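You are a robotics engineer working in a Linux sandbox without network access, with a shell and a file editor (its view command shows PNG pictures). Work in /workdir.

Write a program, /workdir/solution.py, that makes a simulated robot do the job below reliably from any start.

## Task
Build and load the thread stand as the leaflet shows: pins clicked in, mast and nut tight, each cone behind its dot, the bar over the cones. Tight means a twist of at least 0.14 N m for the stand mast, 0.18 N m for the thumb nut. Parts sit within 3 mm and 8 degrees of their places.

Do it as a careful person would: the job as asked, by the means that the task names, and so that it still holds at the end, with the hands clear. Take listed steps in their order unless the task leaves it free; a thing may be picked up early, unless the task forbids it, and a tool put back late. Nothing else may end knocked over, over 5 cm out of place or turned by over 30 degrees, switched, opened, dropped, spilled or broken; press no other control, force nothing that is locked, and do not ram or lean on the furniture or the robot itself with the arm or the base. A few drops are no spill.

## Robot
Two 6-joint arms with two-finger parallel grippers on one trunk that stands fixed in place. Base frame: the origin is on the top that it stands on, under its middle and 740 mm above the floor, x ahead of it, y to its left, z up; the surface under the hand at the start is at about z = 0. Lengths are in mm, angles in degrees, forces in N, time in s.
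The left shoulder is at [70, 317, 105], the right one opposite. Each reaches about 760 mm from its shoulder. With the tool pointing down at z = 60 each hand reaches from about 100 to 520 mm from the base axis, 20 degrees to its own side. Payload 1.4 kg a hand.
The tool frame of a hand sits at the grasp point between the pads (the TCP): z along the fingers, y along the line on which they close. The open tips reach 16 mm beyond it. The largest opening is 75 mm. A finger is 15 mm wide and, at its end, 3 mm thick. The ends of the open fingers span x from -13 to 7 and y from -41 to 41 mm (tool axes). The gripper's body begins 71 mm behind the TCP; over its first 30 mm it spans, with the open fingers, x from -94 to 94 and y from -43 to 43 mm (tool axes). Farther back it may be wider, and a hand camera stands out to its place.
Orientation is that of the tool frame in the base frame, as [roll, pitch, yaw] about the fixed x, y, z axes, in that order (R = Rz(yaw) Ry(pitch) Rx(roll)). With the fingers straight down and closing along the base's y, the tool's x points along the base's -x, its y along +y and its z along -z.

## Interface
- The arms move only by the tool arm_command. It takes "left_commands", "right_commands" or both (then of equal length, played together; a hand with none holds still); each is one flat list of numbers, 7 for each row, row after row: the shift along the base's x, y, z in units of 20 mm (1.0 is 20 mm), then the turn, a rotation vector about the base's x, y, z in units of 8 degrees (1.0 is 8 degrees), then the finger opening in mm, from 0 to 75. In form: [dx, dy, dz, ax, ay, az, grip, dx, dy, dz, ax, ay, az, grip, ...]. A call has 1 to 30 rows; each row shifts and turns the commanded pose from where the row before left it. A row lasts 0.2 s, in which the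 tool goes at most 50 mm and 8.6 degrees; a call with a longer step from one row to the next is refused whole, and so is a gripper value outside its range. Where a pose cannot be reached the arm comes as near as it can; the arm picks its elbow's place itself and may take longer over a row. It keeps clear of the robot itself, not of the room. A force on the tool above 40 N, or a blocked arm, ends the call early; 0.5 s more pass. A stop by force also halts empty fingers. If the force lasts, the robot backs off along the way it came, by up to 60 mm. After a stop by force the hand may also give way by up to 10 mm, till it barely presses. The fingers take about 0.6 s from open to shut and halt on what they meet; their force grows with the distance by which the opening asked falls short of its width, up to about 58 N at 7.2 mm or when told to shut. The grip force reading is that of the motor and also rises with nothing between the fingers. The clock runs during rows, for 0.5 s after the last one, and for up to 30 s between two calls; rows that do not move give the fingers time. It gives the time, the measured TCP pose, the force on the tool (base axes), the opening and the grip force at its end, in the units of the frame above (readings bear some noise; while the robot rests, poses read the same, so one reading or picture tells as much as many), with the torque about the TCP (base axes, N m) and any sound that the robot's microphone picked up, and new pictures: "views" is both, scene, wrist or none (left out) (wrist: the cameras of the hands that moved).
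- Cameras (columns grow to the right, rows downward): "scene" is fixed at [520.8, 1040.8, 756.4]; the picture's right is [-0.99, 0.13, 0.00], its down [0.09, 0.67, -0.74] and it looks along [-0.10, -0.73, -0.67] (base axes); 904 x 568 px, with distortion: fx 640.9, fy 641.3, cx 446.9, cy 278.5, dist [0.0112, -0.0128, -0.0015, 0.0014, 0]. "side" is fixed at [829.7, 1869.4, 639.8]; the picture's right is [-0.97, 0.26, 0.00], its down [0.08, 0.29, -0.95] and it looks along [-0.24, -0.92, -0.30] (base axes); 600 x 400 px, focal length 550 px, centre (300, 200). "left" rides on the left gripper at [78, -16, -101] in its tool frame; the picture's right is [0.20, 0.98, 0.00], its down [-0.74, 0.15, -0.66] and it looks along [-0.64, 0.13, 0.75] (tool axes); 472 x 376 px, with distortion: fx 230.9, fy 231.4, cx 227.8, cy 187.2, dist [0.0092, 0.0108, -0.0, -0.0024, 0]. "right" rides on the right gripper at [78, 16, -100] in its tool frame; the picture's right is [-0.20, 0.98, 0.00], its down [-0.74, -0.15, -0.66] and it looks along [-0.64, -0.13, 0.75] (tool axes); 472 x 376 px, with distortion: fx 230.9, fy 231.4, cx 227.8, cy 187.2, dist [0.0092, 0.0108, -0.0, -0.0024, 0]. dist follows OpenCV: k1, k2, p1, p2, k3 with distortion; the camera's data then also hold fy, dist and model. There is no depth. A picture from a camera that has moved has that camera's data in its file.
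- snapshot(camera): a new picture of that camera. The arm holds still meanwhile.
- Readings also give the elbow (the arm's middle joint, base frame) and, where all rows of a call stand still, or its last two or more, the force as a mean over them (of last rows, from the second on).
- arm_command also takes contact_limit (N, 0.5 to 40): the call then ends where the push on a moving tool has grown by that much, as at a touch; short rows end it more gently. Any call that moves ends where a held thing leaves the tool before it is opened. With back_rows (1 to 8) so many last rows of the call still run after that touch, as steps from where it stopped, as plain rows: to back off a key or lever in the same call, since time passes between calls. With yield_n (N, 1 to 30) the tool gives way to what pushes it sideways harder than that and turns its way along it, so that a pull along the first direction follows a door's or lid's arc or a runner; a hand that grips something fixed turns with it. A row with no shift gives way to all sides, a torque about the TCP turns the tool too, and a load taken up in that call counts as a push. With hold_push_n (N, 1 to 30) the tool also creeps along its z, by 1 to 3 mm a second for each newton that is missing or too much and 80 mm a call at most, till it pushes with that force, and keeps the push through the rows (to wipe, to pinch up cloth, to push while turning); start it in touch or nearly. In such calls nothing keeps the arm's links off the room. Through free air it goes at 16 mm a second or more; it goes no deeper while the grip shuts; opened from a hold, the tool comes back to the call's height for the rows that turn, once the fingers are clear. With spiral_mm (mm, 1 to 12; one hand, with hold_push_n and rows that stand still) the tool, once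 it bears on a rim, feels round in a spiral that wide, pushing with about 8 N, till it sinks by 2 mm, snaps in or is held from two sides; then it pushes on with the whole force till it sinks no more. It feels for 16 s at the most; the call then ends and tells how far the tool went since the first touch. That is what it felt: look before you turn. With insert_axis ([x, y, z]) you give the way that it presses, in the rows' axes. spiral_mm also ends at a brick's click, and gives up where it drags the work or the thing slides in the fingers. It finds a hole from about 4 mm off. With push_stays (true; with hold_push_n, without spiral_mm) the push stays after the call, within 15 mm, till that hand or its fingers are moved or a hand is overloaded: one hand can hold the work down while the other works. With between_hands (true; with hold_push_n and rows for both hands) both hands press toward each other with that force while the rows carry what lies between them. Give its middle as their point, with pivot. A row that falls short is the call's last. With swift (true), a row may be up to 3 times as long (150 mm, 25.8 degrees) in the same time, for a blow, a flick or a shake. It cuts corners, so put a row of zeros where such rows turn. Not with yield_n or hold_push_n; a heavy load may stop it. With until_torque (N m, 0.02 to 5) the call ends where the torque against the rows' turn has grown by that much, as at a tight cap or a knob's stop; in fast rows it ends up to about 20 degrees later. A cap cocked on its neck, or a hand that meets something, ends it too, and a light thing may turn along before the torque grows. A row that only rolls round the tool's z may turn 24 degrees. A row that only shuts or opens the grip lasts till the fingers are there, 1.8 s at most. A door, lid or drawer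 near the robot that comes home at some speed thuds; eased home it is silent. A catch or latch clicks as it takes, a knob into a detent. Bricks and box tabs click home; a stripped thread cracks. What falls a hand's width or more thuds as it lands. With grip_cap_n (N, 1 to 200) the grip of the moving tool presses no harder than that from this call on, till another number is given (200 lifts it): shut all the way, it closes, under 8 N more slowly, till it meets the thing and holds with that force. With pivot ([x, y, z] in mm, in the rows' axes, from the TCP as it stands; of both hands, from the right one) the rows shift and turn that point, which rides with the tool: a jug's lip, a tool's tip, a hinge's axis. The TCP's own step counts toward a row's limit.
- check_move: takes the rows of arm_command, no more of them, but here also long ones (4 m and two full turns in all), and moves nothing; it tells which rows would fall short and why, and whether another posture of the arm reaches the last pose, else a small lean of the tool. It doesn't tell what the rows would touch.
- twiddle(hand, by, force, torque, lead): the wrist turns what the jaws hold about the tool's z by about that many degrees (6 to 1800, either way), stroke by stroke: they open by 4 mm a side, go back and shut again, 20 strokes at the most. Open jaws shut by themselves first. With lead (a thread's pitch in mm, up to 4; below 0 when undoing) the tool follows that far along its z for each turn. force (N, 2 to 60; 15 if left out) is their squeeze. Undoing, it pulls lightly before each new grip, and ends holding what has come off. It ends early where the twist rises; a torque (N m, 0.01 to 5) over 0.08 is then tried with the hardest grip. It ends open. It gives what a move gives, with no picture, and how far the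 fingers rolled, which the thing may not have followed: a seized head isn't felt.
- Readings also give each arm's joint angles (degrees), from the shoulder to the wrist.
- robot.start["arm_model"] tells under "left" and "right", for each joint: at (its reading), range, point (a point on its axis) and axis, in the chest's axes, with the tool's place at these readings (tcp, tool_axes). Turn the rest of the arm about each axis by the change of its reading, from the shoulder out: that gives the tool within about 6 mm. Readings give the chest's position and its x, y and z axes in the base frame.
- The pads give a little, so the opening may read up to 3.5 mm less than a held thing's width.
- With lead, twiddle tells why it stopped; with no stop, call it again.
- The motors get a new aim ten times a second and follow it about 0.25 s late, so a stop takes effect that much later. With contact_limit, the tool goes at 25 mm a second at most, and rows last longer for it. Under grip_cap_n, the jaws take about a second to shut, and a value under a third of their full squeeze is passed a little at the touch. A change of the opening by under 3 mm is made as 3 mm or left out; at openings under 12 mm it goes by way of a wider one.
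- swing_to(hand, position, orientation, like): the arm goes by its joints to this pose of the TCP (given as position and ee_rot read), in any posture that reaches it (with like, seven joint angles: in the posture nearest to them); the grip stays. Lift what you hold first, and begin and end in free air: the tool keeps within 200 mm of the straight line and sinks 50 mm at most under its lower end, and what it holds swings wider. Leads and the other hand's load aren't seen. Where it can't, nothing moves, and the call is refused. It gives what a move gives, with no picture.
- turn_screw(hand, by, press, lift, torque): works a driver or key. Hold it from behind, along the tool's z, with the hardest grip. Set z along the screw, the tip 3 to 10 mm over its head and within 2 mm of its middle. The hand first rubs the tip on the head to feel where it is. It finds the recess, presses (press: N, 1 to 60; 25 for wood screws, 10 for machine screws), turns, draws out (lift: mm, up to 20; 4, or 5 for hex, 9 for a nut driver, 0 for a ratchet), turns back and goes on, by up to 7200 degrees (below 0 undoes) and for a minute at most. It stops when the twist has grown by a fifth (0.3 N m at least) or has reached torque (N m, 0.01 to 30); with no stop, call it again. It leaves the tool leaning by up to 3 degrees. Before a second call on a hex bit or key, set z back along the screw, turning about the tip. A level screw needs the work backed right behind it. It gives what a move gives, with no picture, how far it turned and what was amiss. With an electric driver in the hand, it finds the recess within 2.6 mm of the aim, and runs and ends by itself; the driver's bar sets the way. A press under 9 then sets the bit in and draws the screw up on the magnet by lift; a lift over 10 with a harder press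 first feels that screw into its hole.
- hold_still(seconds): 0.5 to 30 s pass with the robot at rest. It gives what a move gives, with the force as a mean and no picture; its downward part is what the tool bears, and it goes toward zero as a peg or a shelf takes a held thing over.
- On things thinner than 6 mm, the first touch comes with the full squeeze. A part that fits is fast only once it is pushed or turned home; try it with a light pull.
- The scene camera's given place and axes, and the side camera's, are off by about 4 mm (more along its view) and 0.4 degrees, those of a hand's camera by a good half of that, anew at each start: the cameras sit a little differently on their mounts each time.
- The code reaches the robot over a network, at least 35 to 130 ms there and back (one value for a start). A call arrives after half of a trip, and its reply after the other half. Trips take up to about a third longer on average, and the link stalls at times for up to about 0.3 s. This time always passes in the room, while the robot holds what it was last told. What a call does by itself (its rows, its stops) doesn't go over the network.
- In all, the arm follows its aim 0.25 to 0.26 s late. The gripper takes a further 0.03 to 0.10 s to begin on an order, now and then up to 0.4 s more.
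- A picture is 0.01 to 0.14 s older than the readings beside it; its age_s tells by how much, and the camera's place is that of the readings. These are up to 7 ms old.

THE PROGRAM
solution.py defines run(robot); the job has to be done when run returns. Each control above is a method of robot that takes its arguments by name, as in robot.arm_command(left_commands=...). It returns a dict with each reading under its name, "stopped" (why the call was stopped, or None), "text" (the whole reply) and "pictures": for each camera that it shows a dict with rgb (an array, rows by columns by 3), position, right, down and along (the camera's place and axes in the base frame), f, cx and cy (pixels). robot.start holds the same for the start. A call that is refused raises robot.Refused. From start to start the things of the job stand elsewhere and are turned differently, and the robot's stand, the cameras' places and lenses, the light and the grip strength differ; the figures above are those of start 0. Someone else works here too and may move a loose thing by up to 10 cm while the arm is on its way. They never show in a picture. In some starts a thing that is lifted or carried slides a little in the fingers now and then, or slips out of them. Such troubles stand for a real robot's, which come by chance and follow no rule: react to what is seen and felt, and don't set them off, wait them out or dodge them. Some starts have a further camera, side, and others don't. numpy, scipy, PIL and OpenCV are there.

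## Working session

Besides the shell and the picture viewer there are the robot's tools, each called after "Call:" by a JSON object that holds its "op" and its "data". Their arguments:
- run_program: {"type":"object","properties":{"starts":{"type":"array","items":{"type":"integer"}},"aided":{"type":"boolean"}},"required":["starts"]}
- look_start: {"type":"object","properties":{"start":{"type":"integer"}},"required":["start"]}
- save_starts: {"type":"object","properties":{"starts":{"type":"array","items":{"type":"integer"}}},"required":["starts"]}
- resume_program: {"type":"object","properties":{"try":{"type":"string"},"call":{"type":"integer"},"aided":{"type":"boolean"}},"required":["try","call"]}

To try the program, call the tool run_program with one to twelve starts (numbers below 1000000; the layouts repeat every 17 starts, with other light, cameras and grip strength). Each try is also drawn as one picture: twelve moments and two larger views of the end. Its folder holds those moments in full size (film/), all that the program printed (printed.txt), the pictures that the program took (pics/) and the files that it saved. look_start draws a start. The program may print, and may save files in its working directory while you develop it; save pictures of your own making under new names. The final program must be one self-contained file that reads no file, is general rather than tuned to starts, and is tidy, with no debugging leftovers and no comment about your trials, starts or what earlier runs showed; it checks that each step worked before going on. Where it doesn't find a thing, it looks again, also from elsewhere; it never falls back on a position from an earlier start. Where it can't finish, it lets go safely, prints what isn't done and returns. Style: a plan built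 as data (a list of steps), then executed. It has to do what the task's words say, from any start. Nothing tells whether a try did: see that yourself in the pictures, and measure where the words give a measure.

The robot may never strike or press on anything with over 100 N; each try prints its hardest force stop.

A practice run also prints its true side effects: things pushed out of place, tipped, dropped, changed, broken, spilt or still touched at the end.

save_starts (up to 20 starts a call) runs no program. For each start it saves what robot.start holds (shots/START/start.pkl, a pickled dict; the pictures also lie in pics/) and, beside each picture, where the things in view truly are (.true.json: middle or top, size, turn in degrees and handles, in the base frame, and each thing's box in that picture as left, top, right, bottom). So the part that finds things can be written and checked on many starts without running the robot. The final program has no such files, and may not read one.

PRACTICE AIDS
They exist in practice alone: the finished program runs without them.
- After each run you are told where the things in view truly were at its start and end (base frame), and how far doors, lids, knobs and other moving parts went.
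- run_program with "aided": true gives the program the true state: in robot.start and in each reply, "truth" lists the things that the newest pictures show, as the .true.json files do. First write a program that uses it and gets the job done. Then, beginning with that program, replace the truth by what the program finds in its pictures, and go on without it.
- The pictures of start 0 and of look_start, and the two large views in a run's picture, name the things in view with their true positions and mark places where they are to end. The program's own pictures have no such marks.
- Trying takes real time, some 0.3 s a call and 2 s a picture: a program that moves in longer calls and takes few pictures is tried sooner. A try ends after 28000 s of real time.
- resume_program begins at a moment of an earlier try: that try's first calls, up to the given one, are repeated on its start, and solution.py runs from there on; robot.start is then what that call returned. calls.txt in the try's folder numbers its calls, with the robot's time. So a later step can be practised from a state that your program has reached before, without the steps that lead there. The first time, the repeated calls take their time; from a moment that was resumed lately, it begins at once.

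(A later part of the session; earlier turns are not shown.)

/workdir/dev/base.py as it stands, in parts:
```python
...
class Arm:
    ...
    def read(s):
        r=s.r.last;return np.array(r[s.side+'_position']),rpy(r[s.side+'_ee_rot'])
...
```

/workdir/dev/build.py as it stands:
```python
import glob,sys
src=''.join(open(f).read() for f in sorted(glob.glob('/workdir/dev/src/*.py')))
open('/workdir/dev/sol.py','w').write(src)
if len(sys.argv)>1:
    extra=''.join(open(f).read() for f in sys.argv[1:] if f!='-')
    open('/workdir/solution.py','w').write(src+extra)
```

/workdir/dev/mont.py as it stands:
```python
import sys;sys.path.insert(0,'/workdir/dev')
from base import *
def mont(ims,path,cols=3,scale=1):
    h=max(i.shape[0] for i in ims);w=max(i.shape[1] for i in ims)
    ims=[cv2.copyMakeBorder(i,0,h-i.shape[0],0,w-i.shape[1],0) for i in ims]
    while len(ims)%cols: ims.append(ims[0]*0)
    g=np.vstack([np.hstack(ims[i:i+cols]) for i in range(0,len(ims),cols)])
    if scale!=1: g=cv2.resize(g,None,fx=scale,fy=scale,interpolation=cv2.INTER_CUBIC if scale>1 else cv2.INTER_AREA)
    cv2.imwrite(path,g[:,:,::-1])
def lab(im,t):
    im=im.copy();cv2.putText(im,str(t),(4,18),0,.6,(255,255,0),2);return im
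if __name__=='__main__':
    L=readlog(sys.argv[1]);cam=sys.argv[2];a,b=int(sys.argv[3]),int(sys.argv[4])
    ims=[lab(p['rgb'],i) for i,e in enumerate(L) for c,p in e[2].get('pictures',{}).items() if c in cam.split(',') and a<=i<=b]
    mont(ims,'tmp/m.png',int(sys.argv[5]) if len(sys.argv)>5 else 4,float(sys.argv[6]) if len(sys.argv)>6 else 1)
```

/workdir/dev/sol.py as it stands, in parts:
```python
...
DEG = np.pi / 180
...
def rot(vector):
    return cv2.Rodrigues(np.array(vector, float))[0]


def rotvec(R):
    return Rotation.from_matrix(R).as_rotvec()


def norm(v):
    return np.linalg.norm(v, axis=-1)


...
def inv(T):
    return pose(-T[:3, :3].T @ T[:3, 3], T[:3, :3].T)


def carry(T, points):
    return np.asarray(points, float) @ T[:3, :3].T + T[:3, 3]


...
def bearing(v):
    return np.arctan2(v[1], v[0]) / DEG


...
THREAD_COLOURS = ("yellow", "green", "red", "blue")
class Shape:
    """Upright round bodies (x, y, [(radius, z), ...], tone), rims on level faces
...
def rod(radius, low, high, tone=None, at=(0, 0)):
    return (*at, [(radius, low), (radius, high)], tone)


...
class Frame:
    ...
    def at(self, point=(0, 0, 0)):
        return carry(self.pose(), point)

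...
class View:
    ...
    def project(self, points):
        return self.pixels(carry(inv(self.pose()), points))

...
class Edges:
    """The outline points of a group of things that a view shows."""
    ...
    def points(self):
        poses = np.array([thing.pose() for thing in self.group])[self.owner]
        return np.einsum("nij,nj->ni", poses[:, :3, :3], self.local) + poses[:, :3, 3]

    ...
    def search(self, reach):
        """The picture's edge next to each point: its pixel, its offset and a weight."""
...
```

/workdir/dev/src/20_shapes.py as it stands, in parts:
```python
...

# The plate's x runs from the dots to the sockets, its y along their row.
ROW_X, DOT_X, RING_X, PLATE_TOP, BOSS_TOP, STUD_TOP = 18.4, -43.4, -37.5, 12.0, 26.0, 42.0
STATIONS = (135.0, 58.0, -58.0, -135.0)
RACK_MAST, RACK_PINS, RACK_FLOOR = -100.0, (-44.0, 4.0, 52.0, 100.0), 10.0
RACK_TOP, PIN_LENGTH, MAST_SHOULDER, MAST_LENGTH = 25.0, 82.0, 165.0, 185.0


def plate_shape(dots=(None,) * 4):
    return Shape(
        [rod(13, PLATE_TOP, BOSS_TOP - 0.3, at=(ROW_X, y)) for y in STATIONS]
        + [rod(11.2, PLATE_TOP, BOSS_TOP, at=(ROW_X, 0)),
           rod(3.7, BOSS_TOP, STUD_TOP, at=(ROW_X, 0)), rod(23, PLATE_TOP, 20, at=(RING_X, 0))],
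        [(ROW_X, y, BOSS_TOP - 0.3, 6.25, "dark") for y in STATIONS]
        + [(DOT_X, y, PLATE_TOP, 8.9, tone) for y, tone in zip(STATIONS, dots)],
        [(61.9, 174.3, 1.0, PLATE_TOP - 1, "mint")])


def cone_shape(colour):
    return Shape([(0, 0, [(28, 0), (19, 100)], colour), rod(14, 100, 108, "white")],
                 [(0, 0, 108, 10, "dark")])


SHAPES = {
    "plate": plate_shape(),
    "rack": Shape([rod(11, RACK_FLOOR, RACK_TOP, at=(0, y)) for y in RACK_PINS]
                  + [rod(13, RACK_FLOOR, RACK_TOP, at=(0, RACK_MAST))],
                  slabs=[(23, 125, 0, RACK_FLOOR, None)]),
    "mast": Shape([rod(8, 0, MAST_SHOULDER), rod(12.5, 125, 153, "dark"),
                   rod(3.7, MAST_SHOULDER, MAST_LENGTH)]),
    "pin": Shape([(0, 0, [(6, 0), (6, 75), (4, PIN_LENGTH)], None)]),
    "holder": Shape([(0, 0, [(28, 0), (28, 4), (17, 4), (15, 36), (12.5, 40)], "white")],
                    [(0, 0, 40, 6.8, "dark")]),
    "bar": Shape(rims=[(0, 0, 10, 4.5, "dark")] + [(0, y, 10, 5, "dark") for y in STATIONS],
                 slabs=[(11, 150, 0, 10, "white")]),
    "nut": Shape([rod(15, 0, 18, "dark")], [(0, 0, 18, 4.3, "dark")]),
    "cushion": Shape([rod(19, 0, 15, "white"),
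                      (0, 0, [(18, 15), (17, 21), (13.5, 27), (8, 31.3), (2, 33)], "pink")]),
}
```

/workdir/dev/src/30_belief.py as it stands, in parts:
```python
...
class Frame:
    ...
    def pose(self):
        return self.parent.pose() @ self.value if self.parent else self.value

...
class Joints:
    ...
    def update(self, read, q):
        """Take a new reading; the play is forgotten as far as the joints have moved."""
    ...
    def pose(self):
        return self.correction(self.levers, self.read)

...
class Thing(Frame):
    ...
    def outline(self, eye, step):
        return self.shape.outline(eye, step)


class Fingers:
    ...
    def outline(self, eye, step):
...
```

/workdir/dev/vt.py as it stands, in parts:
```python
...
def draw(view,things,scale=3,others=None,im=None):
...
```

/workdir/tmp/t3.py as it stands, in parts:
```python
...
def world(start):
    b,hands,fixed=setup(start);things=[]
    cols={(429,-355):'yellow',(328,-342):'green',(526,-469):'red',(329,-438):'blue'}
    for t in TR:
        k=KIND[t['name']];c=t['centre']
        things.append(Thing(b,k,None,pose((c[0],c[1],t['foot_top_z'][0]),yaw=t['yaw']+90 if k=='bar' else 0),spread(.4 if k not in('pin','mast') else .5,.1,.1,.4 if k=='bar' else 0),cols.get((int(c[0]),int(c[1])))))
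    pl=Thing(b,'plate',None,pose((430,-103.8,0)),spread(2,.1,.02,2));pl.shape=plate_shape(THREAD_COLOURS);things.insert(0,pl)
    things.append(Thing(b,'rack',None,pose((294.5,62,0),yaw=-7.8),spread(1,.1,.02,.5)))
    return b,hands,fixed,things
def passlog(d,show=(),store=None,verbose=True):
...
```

View /workdir/tmp/m.png

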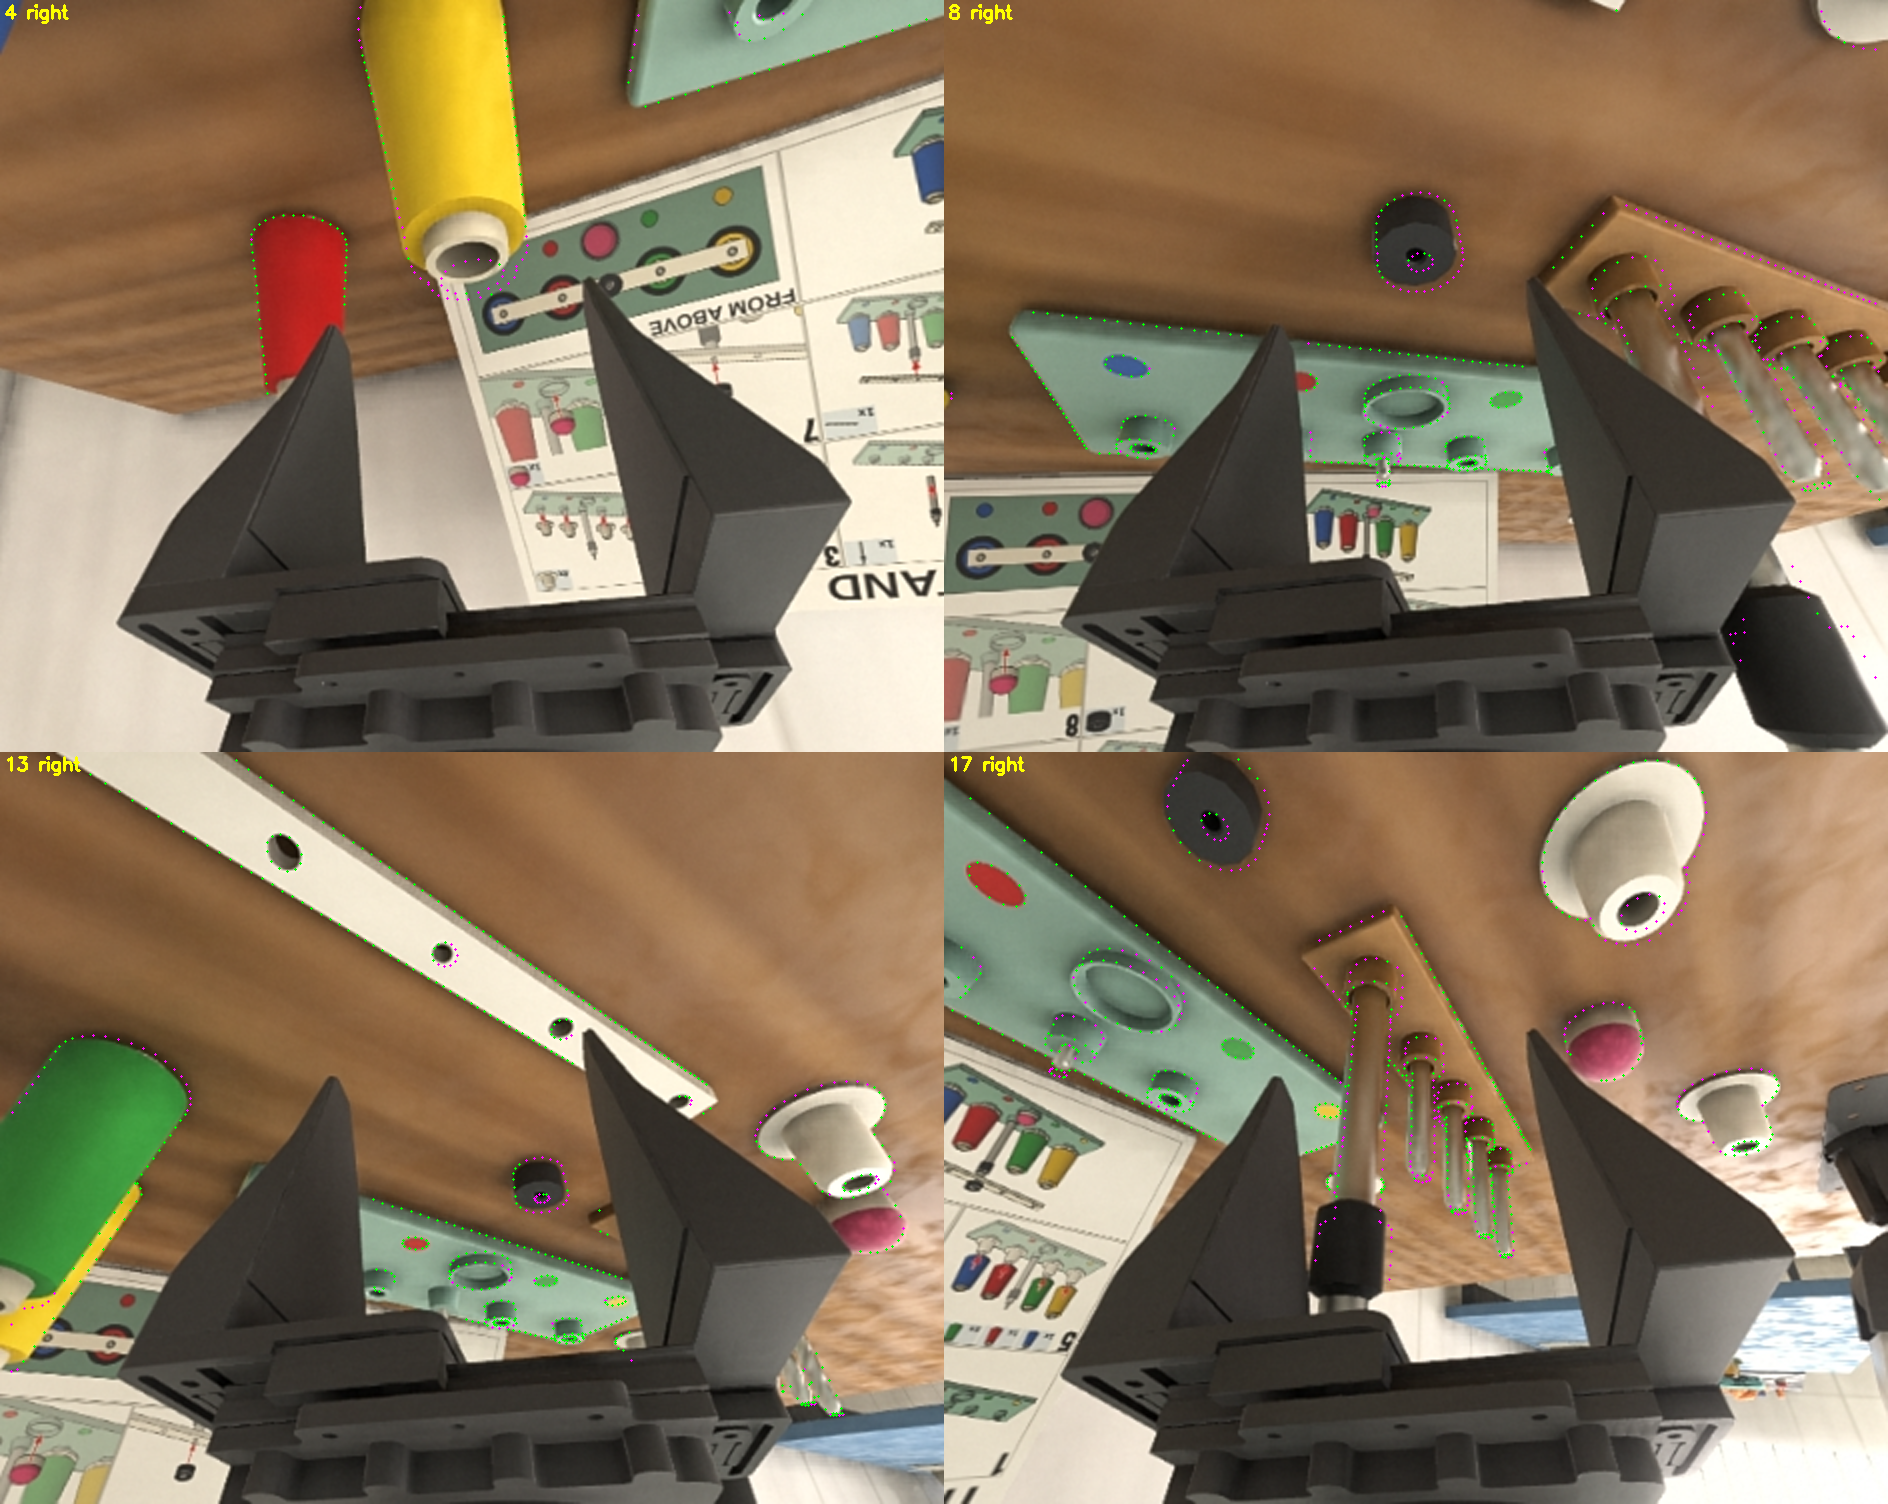

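```bash
cd /workdir && cat > dev/shapefit.py <<'EOF'
import sys;sys.path.insert(0,'/workdir/dev')
from vt import *
from scipy.spatial import cKDTree
G=dict(p_row=18.4,p_s1=135.,p_s2=58.,p_br=13.,p_bt=25.7,p_bore=6.25,p_sbr=11.2,p_sbt=26.,p_sr=3.7,p_st=42.,p_rx=-37.5,p_rr=23.,p_ri=20.5,p_rt=19.,p_dx=-43.4,p_dr=8.9,p_hx=61.9,p_hy=174.3,p_lo=1.,p_hi=11.,
 c_r0=27.5,c_z0=0.5,c_r1=20.,c_z1=95.,c_rc=13.,c_zc=104.,c_rb=10.,
 h_rf=28.,h_zf=4.,h_r0=17.,h_r1=15.,h_z1=35.,h_r2=12.5,h_z2=39.,h_rb=6.8,
 b_hx=11.,b_hy=150.,b_lo=0.,b_hi=9.5,b_r0=4.5,b_r1=4.5,b_s1=135.,b_s2=58.,
 n_r=14.,n_z=16.,n_rb=3.5,
 u_r=18.,u_z=15.,u_r1=17.5,u_r2=16.,u_r3=12.5,u_r4=7.,u_zt=32.,
 m_r=8.,m_sh=165.,m_cr=12.,m_c0=120.,m_c1=150.,m_sr=3.3,m_top=185.,
 i_r=5.5,i_z=75.,i_rt=3.5,i_top=82.,
 r_hx=23.,r_hy=125.,r_y=0.,r_top=10.,r_br=11.,r_bt=25.,r_mr=13.,r_mt=25.,r_m=-100.,r_p0=-44.,r_dp=48.,r_bore=7.3,r_mbore=9.5)
try: G.update(json.load(open('/workdir/tmp/G.json')))
except FileNotFoundError: pass
def shape(t,g):
    class o: pass
    o.__dict__
    g=type('g',(),g);k=t.kind
    if k=='plate':
        S=(g.p_s1,g.p_s2,-g.p_s2,-g.p_s1)
        return Shape([rod(g.p_br,12,g.p_bt,at=(g.p_row,y)) for y in S]+[rod(g.p_sbr,12,g.p_sbt,at=(g.p_row,0)),rod(g.p_sr,g.p_sbt,g.p_st,at=(g.p_row,0)),rod(g.p_rr,12,g.p_rt,at=(g.p_rx,0))],
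          [(g.p_row,y,g.p_bt,g.p_bore,'dark') for y in S]+[(g.p_dx,y,12,g.p_dr,c) for y,c in zip(S,THREAD_COLOURS)]+[(g.p_rx,0,g.p_rt,g.p_ri,None)],[(g.p_hx,g.p_hy,g.p_lo,g.p_hi,'mint')])
    if k=='cone': return Shape([(0,0,[(g.c_r0,g.c_z0),(g.c_r1,g.c_z1)],t.colour),rod(g.c_rc,g.c_z1,g.c_zc,'white')],[(0,0,g.c_zc,g.c_rb,'dark')])
    if k=='holder': return Shape([(0,0,[(g.h_rf,0),(g.h_rf,g.h_zf),(g.h_r0,g.h_zf),(g.h_r1,g.h_z1),(g.h_r2,g.h_z2)],'white')],[(0,0,g.h_z2,g.h_rb,'dark')])
    if k=='bar': return Shape(rims=[(0,0,g.b_hi,g.b_r0,'dark')]+[(0,y,g.b_hi,g.b_r1,'dark') for y in (g.b_s1,g.b_s2,-g.b_s2,-g.b_s1)],slabs=[(g.b_hx,g.b_hy,g.b_lo,g.b_hi,'white')])
    if k=='nut': return Shape([rod(g.n_r,0,g.n_z,'dark')],[(0,0,g.n_z,g.n_rb,'dark')])
    if k=='cushion': return Shape([rod(g.u_r,0,g.u_z,'white'),(0,0,[(g.u_r1,g.u_z),(g.u_r2,20),(g.u_r3,25),(g.u_r4,29.5),(2,g.u_zt)],'pink')])
    if k=='mast': return Shape([rod(g.m_r,0,g.m_sh),rod(g.m_cr,g.m_c0,g.m_c1,'dark'),rod(g.m_sr,g.m_sh,g.m_top)])
    if k=='pin': return Shape([(0,0,[(g.i_r,0),(g.i_r,g.i_z),(g.i_rt,g.i_top)],None)])
    if k=='rack':
        P=[g.r_p0+g.r_dp*i for i in range(4)]
        return Shape([rod(g.r_br,g.r_top,g.r_bt,at=(0,y)) for y in P]+[rod(g.r_mr,g.r_top,g.r_mt,at=(0,g.r_m))],[(0,y,g.r_bt,g.r_bore,'dark') for y in P]+[(0,g.r_m,g.r_mt,g.r_mbore,'dark')],slabs=[(g.r_hx,g.r_hy,0,g.r_top,None)])
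PRE=dict(plate='p',cone='c',holder='h',bar='b',nut='n',cushion='u',mast='m',pin='i',rack='r')
def bundle(store,things,reaches=(5,4,3,3,2,2,1.5,1.5)):
    names=list(G);g0=dict(G);V=[v for v in store];V0=[v.frozen.copy() for v in V];T0=[t.value.copy() for t in things]
    ng,nt=len(names),len(things);N=ng+3*nt+6*len(V)
    for it,reach in enumerate(reaches):
        for t in things: t.shape=shape(t,G)
        pert={(j,n):shape(t,{**G,n:G[n]+.02}) for j,t in enumerate(things) for n in names if n[0]==PRE[t.kind]}
        A=np.zeros((N,N));rhs=np.zeros(N);tot=[]
        for vi,v in enumerate(V):
            Tc=v.frozen
            for j,t in enumerate(things):
                e=Edges(v,[t],things)
                if len(e)<4: continue
                P=e.points();uv=v.project(P);tg,off,w=e.search(reach)
                w=w/(1+(off/(.3*reach))**2)/.4**2
                J=np.zeros((len(P),N));eye=carry(inv(t.value),Tc[:3,3]);step=4*max(norm(eye),110)/v.focal[0]
                d=lambda Q:((v.project(Q)-uv)*e.normal).sum(1)
                for a,n in enumerate(names):
                    if (j,n) in pert:
                        o=pert[j,n].outline(eye,step)[:,:3];dist,ix=cKDTree(o).query(e.local)
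                        J[:,a]=d(carry(t.value,o[ix]))/.02*(dist<.2)
                for a in range(3): J[:,ng+3*j+a]=d(carry(t.value@(pose(np.eye(3)[a]*.02) if a<2 else pose(yaw=.02)),e.local))/.02
                for a in range(6):
                    x=np.eye(6)[a]*.02;v.frozen=Tc@pose(x[:3],rot(x[3:]*DEG));J[:,ng+3*nt+6*vi+a]=d(P)/.02
                v.frozen=Tc
                A+=J.T*w@J;rhs+=J.T@(w*off);tot+=list(np.abs(off))
        sig=np.r_[np.full(ng,2.),np.concatenate([[2,2,2] if t.kind in('plate','rack') else [.5,.5,.4 if t.kind=='bar' else .001] for t in things]),np.tile([1.5,1.5,1.5,.4,.4,.4],len(V))]
        dv=[inv(a)@v.frozen for a,v in zip(V0,V)];dt=[inv(a)@t.value for a,t in zip(T0,things)]
        x=np.r_[[G[n]-g0[n] for n in names],np.concatenate([[D[0,3],D[1,3],rotvec(D[:3,:3])[2]/DEG] for D in dt]),np.concatenate([np.r_[D[:3,3],rotvec(D[:3,:3])/DEG] for D in dv])]
        A+=np.diag(sig**-2.);rhs-=x/sig**2;s=np.linalg.solve(A,rhs)
        for a,n in enumerate(names): G[n]+=float(s[a])
        for j,t in enumerate(things): q=s[ng+3*j:][:3];t.value=t.value@pose((q[0],q[1],0),yaw=q[2])
        for vi,v in enumerate(V): q=s[ng+3*nt+6*vi:][:6];v.frozen=v.frozen@pose(q[:3],rot(q[3:]*DEG))
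        print(it,np.median(tot),np.mean(np.array(tot)<1))
    sd=np.sqrt(np.diag(np.linalg.inv(A)))
    for p in 'pchbnumir': print(' '.join(f'{n}={G[n]:.2f}±{sd[a]:.2f}' for a,n in enumerate(names) if n[0]==p))
    for t,a in zip(things,T0): print(t.kind,t.value[:2,3],(t.value-a)[:2,3],round(bearing(t.value[:3,0]),2),end='; ')
    for t in things: t.shape=shape(t,G)
    json.dump(G,open('/workdir/tmp/G.json','w'))
if __name__=='__main__':
    sys.path.insert(0,'tmp');import t3
    w0=t3.world
    def w1(start):
        b,h,f,th=w0(start)
        for t in th: t.shape=shape(t,G)
        return b,h,f,th
    t3.world=w1
    st=[]
    t3.passlog('runs/003_start1',store=st,verbose=False);n=len(st);_,things=t3.passlog('runs/004_start1',store=st,verbose=False)
    V=[v for v,_ in st if v.size[0]<500];print(len(V))
    bundle(V,things)
    pickle.dump((V,things),open('tmp/bund.pkl','wb'))
EOF
time OMP_NUM_THREADS=1 python3 dev/shapefit.py
```

```text
50
0 0.4970026137263083 0.7011844460524812
1 0.34485256425769517 0.7810898044427568
2 0.3085743531568357 0.8255206361226808
3 0.2852577618258394 0.8517325043596937
4 0.27182394349557426 0.8759748618157038
5 0.25977321643102186 0.8804240817872018
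6 0.25463703638767743 0.8858739026336792
7 0.24762566386499563 0.8856469873109946
p_row=18.04±0.03 p_s1=135.03±0.06 p_s2=58.02±0.03 p_br=12.96±0.01 p_bt=25.75±0.03 p_bore=6.19±0.02 p_sbr=11.46±0.03 p_sbt=26.13±0.05 p_sr=3.10±0.03 p_st=38.38±0.06 p_rx=-36.82±0.04 p_rr=22.19±0.02 p_ri=20.32±0.03 p_rt=19.30±0.04 p_dx=-43.72±0.04 p_dr=8.82±0.02 p_hx=61.93±0.04 p_hy=174.44±0.08 p_lo=-0.16±0.05 p_hi=10.68±0.04
c_r0=27.78±0.03 c_z0=2.22±0.09 c_r1=20.33±0.03 c_z1=96.30±0.12 c_rc=13.52±0.07 c_zc=104.18±0.09 c_rb=10.32±0.03
h_rf=27.98±0.03 h_zf=0.91±0.07 h_r0=17.55±0.12 h_r1=14.77±0.06 h_z1=32.52±0.18 h_r2=12.32±0.05 h_z2=36.70±0.04 h_rb=6.05±0.03
b_hx=11.10±0.02 b_hy=150.41±0.22 b_lo=-2.59±0.16 b_hi=6.67±0.07 b_r0=3.52±0.05 b_r1=4.71±0.04 b_s1=134.68±0.15 b_s2=57.96±0.07
n_r=14.53±0.03 n_z=14.47±0.07 n_rb=3.65±0.05
u_r=19.11±0.04 u_z=18.54±0.16 u_r1=18.61±0.06 u_r2=17.68±0.13 u_r3=14.61±0.10 u_r4=5.67±0.58 u_zt=30.87±0.32
m_r=7.96±0.02 m_sh=162.09±0.10 m_cr=11.86±0.04 m_c0=117.70±0.10 m_c1=143.96±0.13 m_sr=1.28±0.08 m_top=182.03±0.10
i_r=6.00±0.01 i_z=73.09±0.19 i_rt=3.48±0.02 i_top=79.08±0.05
r_hx=25.18±0.03 r_hy=126.06±0.08 r_y=-0.00±2.00 r_top=6.24±0.05 r_br=12.34±0.02 r_bt=22.96±0.04 r_mr=11.74±0.05 r_mt=23.43±0.07 r_m=-99.01±0.09 r_p0=-42.92±0.08 r_dp=47.97±0.03 r_bore=7.55±0.02 r_mbore=10.03±0.06
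plate [ 420.63 -100.19] [0.21 0.03] 0.05; holder [459.89 160.97] [ 0.94 -0.56] 0.0; cone [ 429.4  -354.94] [ 0.27 -0.29] -0.0; holder [169.09 -30.37] [ 0.04 -0.62] -0.0; cone [ 328.39 -342.5 ] [-0.15 -0.17] 0.0; holder [642.83 208.33] [1.25 0.42] -0.0; cone [ 526.53 -469.08] [ 0.3  -0.05] -0.0; holder [148.32 178.55] [-0.84  1.37] -0.0; cone [ 329.84 -438.09] [0.28 0.02] -0.0; bar [ 187.25 -247.55] [ 0.55 -0.79] -2.29; cushion [200.57  66.37] [-0.28 -0.58] 0.0; pin [307.65 160.29] [-0.35 -0.71] 0.0; pin [301.31 112.67] [ 0.31 -0.33] -0.0; pin [295.11  65.09] [ 0.11 -0.91] -0.0; pin [288.98  17.6 ] [-0.02 -0.4 ] 0.0; mast [281.67 -37.8 ] [ 0.67 -0.8 ] 0.0; nut [ 282.77 -125.97] [0.43 0.13] 0.0; rack [294.29  60.27] [-0.21 -1.73] -7.56; 
real	1m14.856s
user	1m13.233s
sys	0m0.669s
```

```bash
cd /workdir && python3 - <<'EOF'
import json
s=open('dev/shapefit.py').read()
s=s.replace("p_lo=1.,p_hi=11.,","p_lo=1.,p_hi=11.,p_top=15.5,")
s=s.replace("rod(g.p_br,12,","rod(g.p_br,g.p_top,").replace("rod(g.p_sbr,12,","rod(g.p_sbr,g.p_top,").replace("rod(g.p_rr,12,","rod(g.p_rr,g.p_top,").replace("(g.p_dx,y,12,","(g.p_dx,y,g.p_top,")
s=s.replace("sig=np.r_[np.full(ng,2.),","sig=np.r_[[.02 if n in FIX else 2. for n in names],")
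s=s.replace("PRE=dict(","FIX=dict(p_st=42,h_z2=40,b_hi=10,n_z=18,i_top=82,m_top=185,b_lo=0)\nG.update(FIX)\nPRE=dict(")
open('dev/shapefit.py','w').write(s)
G=json.load(open('tmp/G.json'))
for n in 'p_bt p_sbt p_rt p_lo p_hi c_z0 c_z1 c_zc h_zf h_z1 u_z u_zt m_sh m_c0 m_c1 i_z r_top r_bt r_mt'.split(): G[n]+=3.3
G['m_sr']=3;G['u_r4']=8;G['u_z']=19.5
json.dump(G,open('tmp/G.json','w'))
s=open('dev/shapefit.py').read()
s=s.replace("(g.u_r2,20),(g.u_r3,25),(g.u_r4,29.5)","(g.u_r2,24),(g.u_r3,28),(g.u_r4,31.5)")
open('dev/shapefit.py','w').write(s)
s=open('tmp/t3.py').read()
s=s.replace("pose((430,-103.8,0))","pose((420.6,-100.2,0))").replace("pose((294.5,62,0),yaw=-7.8)","pose((294.3,60.3,0),yaw=-7.56)")
open('tmp/t3.py','w').write(s)
EOF
time OMP_NUM_THREADS=1 python3 dev/shapefit.py; cat > tmp/t4.py <<'EOF'
import sys;sys.path.insert(0,'/workdir/dev')
from vt import *
V,things=pickle.load(open('tmp/bund.pkl','rb'))
ims=[]
for k in ('cone','holder','nut','cushion','mast','pin','rack','plate'):
    c=[]
    for v in V:
        for t in things:
            if t.kind==k:
                e=Edges(v,[t],things)
                if len(e)>20: c.append((len(e),id(v),v,t,e))
    c.sort(key=lambda x:-x[0])
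    for _,_,v,t,e in (c[0],c[2]) if k in('mast','plate','holder','cone') else c[:1]:
        uv=v.project(e.points());m=uv.mean(0) if k not in('mast','plate') else v.project(t.at((0,0,140) if k=='mast' else (-10,0,20)))
        im=draw(v,[t],4,things);x,y=(np.clip(m,60,v.size-60)*4).astype(int)
        ims.append(im[y-240:y+240,x-240:x+240][::-1,::-1])
mont(ims,'tmp/m.png',4)
EOF
python3 tmp/t4.py
```

```text
50
0 0.35931423388765865 0.7737090273024565
1 0.2924752432166745 0.833409402099498
2 0.2823007999508196 0.8593316351746949
3 0.2730761072630463 0.8596904825278527
4 0.2692605900736674 0.8744396322467898
5 0.2595660517044573 0.8730200934401945
6 0.2547100041062739 0.8773108605701705
7 0.24602558082838122 0.8768658133616924
p_row=18.07±0.03 p_s1=135.19±0.04 p_s2=58.09±0.02 p_br=12.98±0.01 p_bt=29.41±0.03 p_bore=6.20±0.02 p_sbr=11.47±0.03 p_sbt=29.76±0.05 p_sr=3.05±0.03 p_st=41.99±0.02 p_rx=-36.61±0.04 p_rr=22.26±0.03 p_ri=20.76±0.04 p_rt=22.94±0.05 p_dx=-43.78±0.04 p_dr=8.82±0.02 p_hx=62.01±0.03 p_hy=174.66±0.06 p_lo=3.50±0.05 p_hi=14.32±0.05 p_top=15.70±0.03
c_r0=27.79±0.03 c_z0=6.07±0.09 c_r1=20.39±0.03 c_z1=99.99±0.11 c_rc=13.56±0.06 c_zc=107.92±0.09 c_rb=10.33±0.03
h_rf=27.92±0.03 h_zf=4.13±0.06 h_r0=17.55±0.11 h_r1=14.76±0.06 h_z1=35.70±0.18 h_r2=12.21±0.05 h_z2=39.96±0.02 h_rb=6.06±0.03
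b_hx=11.06±0.02 b_hy=150.16±0.21 b_lo=0.01±0.02 b_hi=9.98±0.02 b_r0=3.52±0.05 b_r1=4.73±0.04 b_s1=134.88±0.14 b_s2=58.02±0.07
n_r=14.41±0.03 n_z=17.99±0.02 n_rb=3.67±0.05
u_r=19.00±0.04 u_z=21.74±0.11 u_r1=18.50±0.06 u_r2=17.07±0.22 u_r3=14.03±0.10 u_r4=8.56±0.27 u_zt=34.17±2.00
m_r=7.98±0.02 m_sh=165.04±0.07 m_cr=11.99±0.04 m_c0=120.82±0.08 m_c1=146.80±0.12 m_sr=1.98±0.06 m_top=185.01±0.02
i_r=6.02±0.01 i_z=76.01±0.19 i_rt=3.50±0.02 i_top=81.99±0.02
r_hx=24.18±0.03 r_hy=124.74±0.07 r_y=-0.00±2.00 r_top=9.48±0.05 r_br=12.46±0.02 r_bt=25.71±0.04 r_mr=12.03±0.04 r_mt=26.11±0.07 r_m=-100.50±0.08 r_p0=-44.34±0.07 r_dp=48.09±0.02 r_bore=7.62±0.02 r_mbore=9.89±0.06
plate [420.52 -99.98] [ 0.19 -0.04] 0.1; holder [459.69 161.48] [ 0.57 -0.03] 0.0; cone [ 429.35 -354.93] [ 0.11 -0.3 ] -0.0; holder [168.82 -29.92] [-0.1   0.06] -0.0; cone [ 328.24 -342.48] [-0.06 -0.2 ] -0.0; holder [643.04 209.01] [1.2  0.76] 0.0; cone [ 526.61 -469.14] [ 0.36 -0.23] -0.0; holder [148.31 177.02] [-0.43 -0.2 ] 0.0; cone [ 329.74 -438.09] [ 0.16 -0.  ] 0.0; bar [ 187.12 -247.36] [-0.1  -0.07] -2.29; cushion [200.51  65.71] [-0.21 -0.4 ] -0.0; pin [307.52 160.86] [-0.48 -0.14] 0.0; pin [301.22 113.1 ] [0.22 0.1 ] -0.0; pin [295.02  65.41] [ 0.02 -0.59] -0.0; pin [288.9   17.78] [-0.1  -0.22] -0.0; mast [281.45 -37.76] [ 0.45 -0.76] -0.0; nut [ 282.55 -125.98] [ 0.21 -0.02] -0.0; rack [294.64  61.76] [0.34 1.46] -7.47; 
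real	1m14.005s
user	1m12.911s
sys	0m0.587s
```

View /workdir/tmp/m.png

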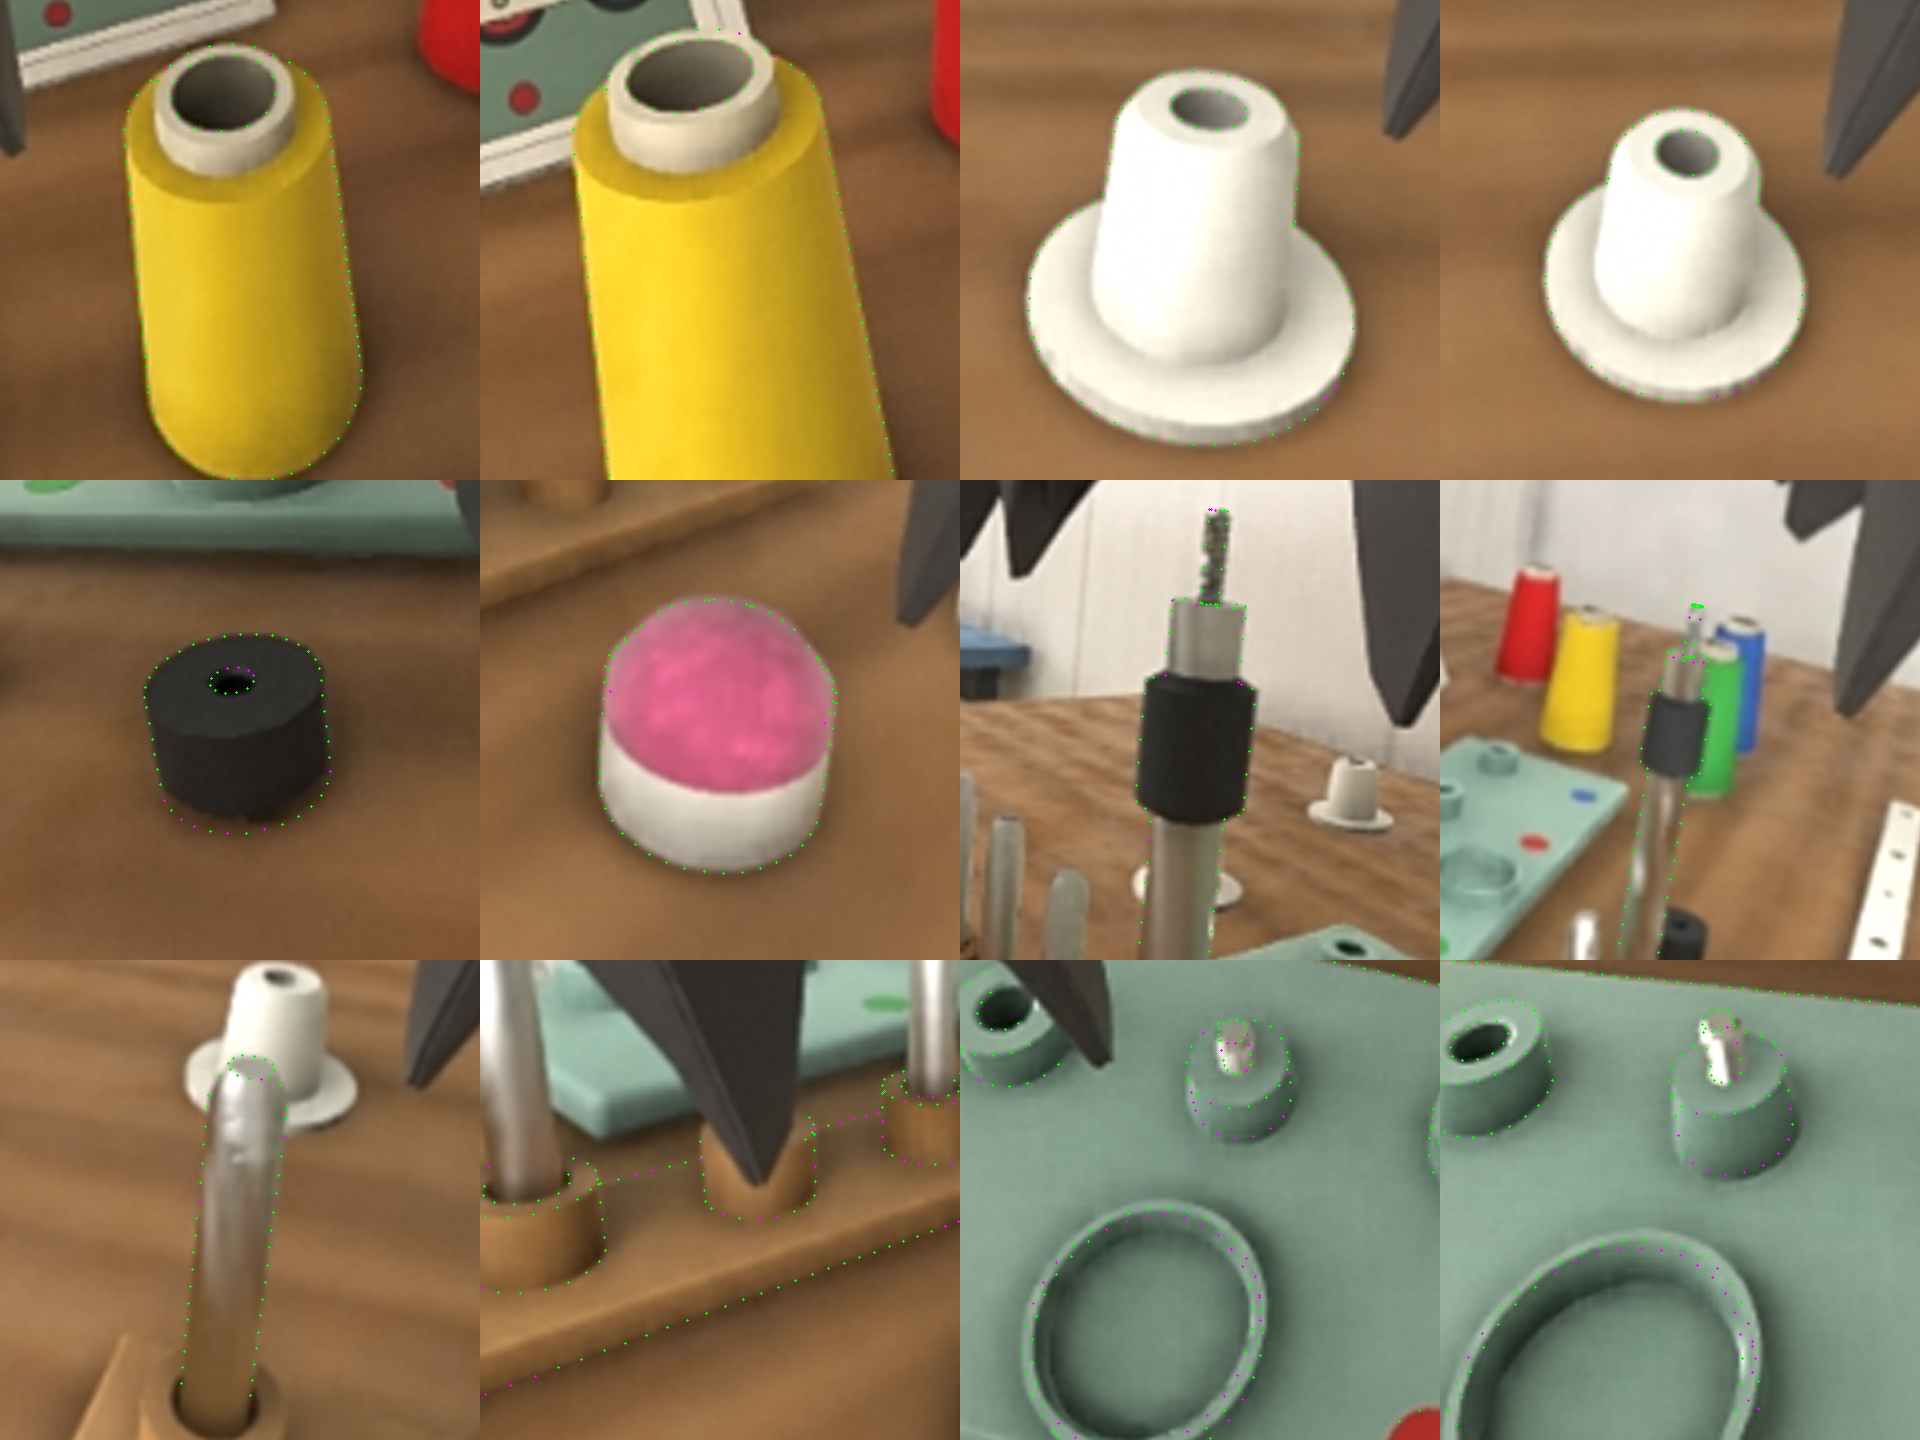

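```bash
cd /workdir && python3 - <<'EOF'
s=open('dev/src/20_shapes.py').read()
a=s.index("# The plate's x runs from")
s=s[:a]+'''# The plate's x runs from the dots to the sockets, its y along their row.
ROW_X, DOT_X, RING_X, PLATE_TOP, BOSS_TOP, STUD_TOP = 18.0, -43.8, -36.5, 15.8, 29.7, 42.0
STATIONS = (135.1, 58.0, -58.0, -135.1)
RACK_MAST, RACK_PINS, RACK_FLOOR, RACK_TOP = -100.3, (-44.2, 3.8, 51.8, 99.8), 10.0, 25.8
PIN_LENGTH, MAST_SHOULDER, MAST_LENGTH = 82.0, 165.0, 185.0


def plate_shape(dots=(None,) * 4):
    return Shape(
        [rod(13, PLATE_TOP, BOSS_TOP - 0.2, at=(ROW_X, y)) for y in STATIONS]
        + [rod(11.5, PLATE_TOP, BOSS_TOP, at=(ROW_X, 0)), rod(3, BOSS_TOP, STUD_TOP, at=(ROW_X, 0)),
           rod(22.3, PLATE_TOP, 23, at=(RING_X, 0))],
        [(ROW_X, y, BOSS_TOP - 0.2, 6.2, "dark") for y in STATIONS]
        + [(DOT_X, y, PLATE_TOP, 8.8, tone) for y, tone in zip(STATIONS, dots)],
        [(62, 174.6, 3.6, PLATE_TOP - 1.4, "mint")])


def cone_shape(colour):
    return Shape([(0, 0, [(27.8, 6), (20.4, 100)], colour), rod(13.5, 100, 108, "white")],
                 [(0, 0, 108, 10.3, "dark")])


SHAPES = {
    "plate": plate_shape(),
    "rack": Shape([rod(12.4, RACK_FLOOR, RACK_TOP, at=(0, y)) for y in (RACK_MAST, *RACK_PINS)],
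                  [(0, y, RACK_TOP, 7.6, "dark") for y in RACK_PINS]
                  + [(0, RACK_MAST, RACK_TOP, 9.8, "dark")], [(24.3, 124.7, 0, 9.5, None)]),
    "mast": Shape([rod(8, 0, MAST_SHOULDER), rod(12, 120.8, 146.8, "dark"),
                   rod(2.7, MAST_SHOULDER, MAST_LENGTH)]),
    "pin": Shape([(0, 0, [(6, 0), (6, 76), (3.5, PIN_LENGTH)], None)]),
    "holder": Shape([(0, 0, [(27.9, 0), (27.9, 4), (17.5, 4), (14.8, 35.8), (12.2, 40)], "white")],
                    [(0, 0, 40, 6.1, "dark")]),
    "bar": Shape(rims=[(0, 0, 10, 3.5, "dark")] + [(0, y, 10, 4.7, "dark") for y in STATIONS],
                 slabs=[(11, 150, 0, 10, "white")]),
    "nut": Shape([rod(14.5, 3, 18, "dark")], [(0, 0, 18, 3.5, "dark")]),
    "cushion": Shape([rod(19, 0, 21, "white"),
                      (0, 0, [(18.6, 21), (17.2, 24), (14, 28), (8.6, 31.5), (2, 33)], "pink")]),
}


'''
open('dev/src/20_shapes.py','w').write(s)
EOF
python3 dev/build.py; cat > tmp/t5.py <<'EOF'
import sys;sys.path.insert(0,'/workdir/dev')
from vt import *
ims=[]
for n in range(0,20):
    r=pickle.load(open(f'shots/{n}/start.pkl','rb'));ims.append(lab(r['pictures']['scene']['rgb'],f"{n} {np.array(r['pictures']['scene']['position']).round()} {'side' in r['pictures']}"))
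mont(ims,'tmp/m.png',4,.55)
EOF
python3 tmp/t5.py
```

```text
(no output)
```

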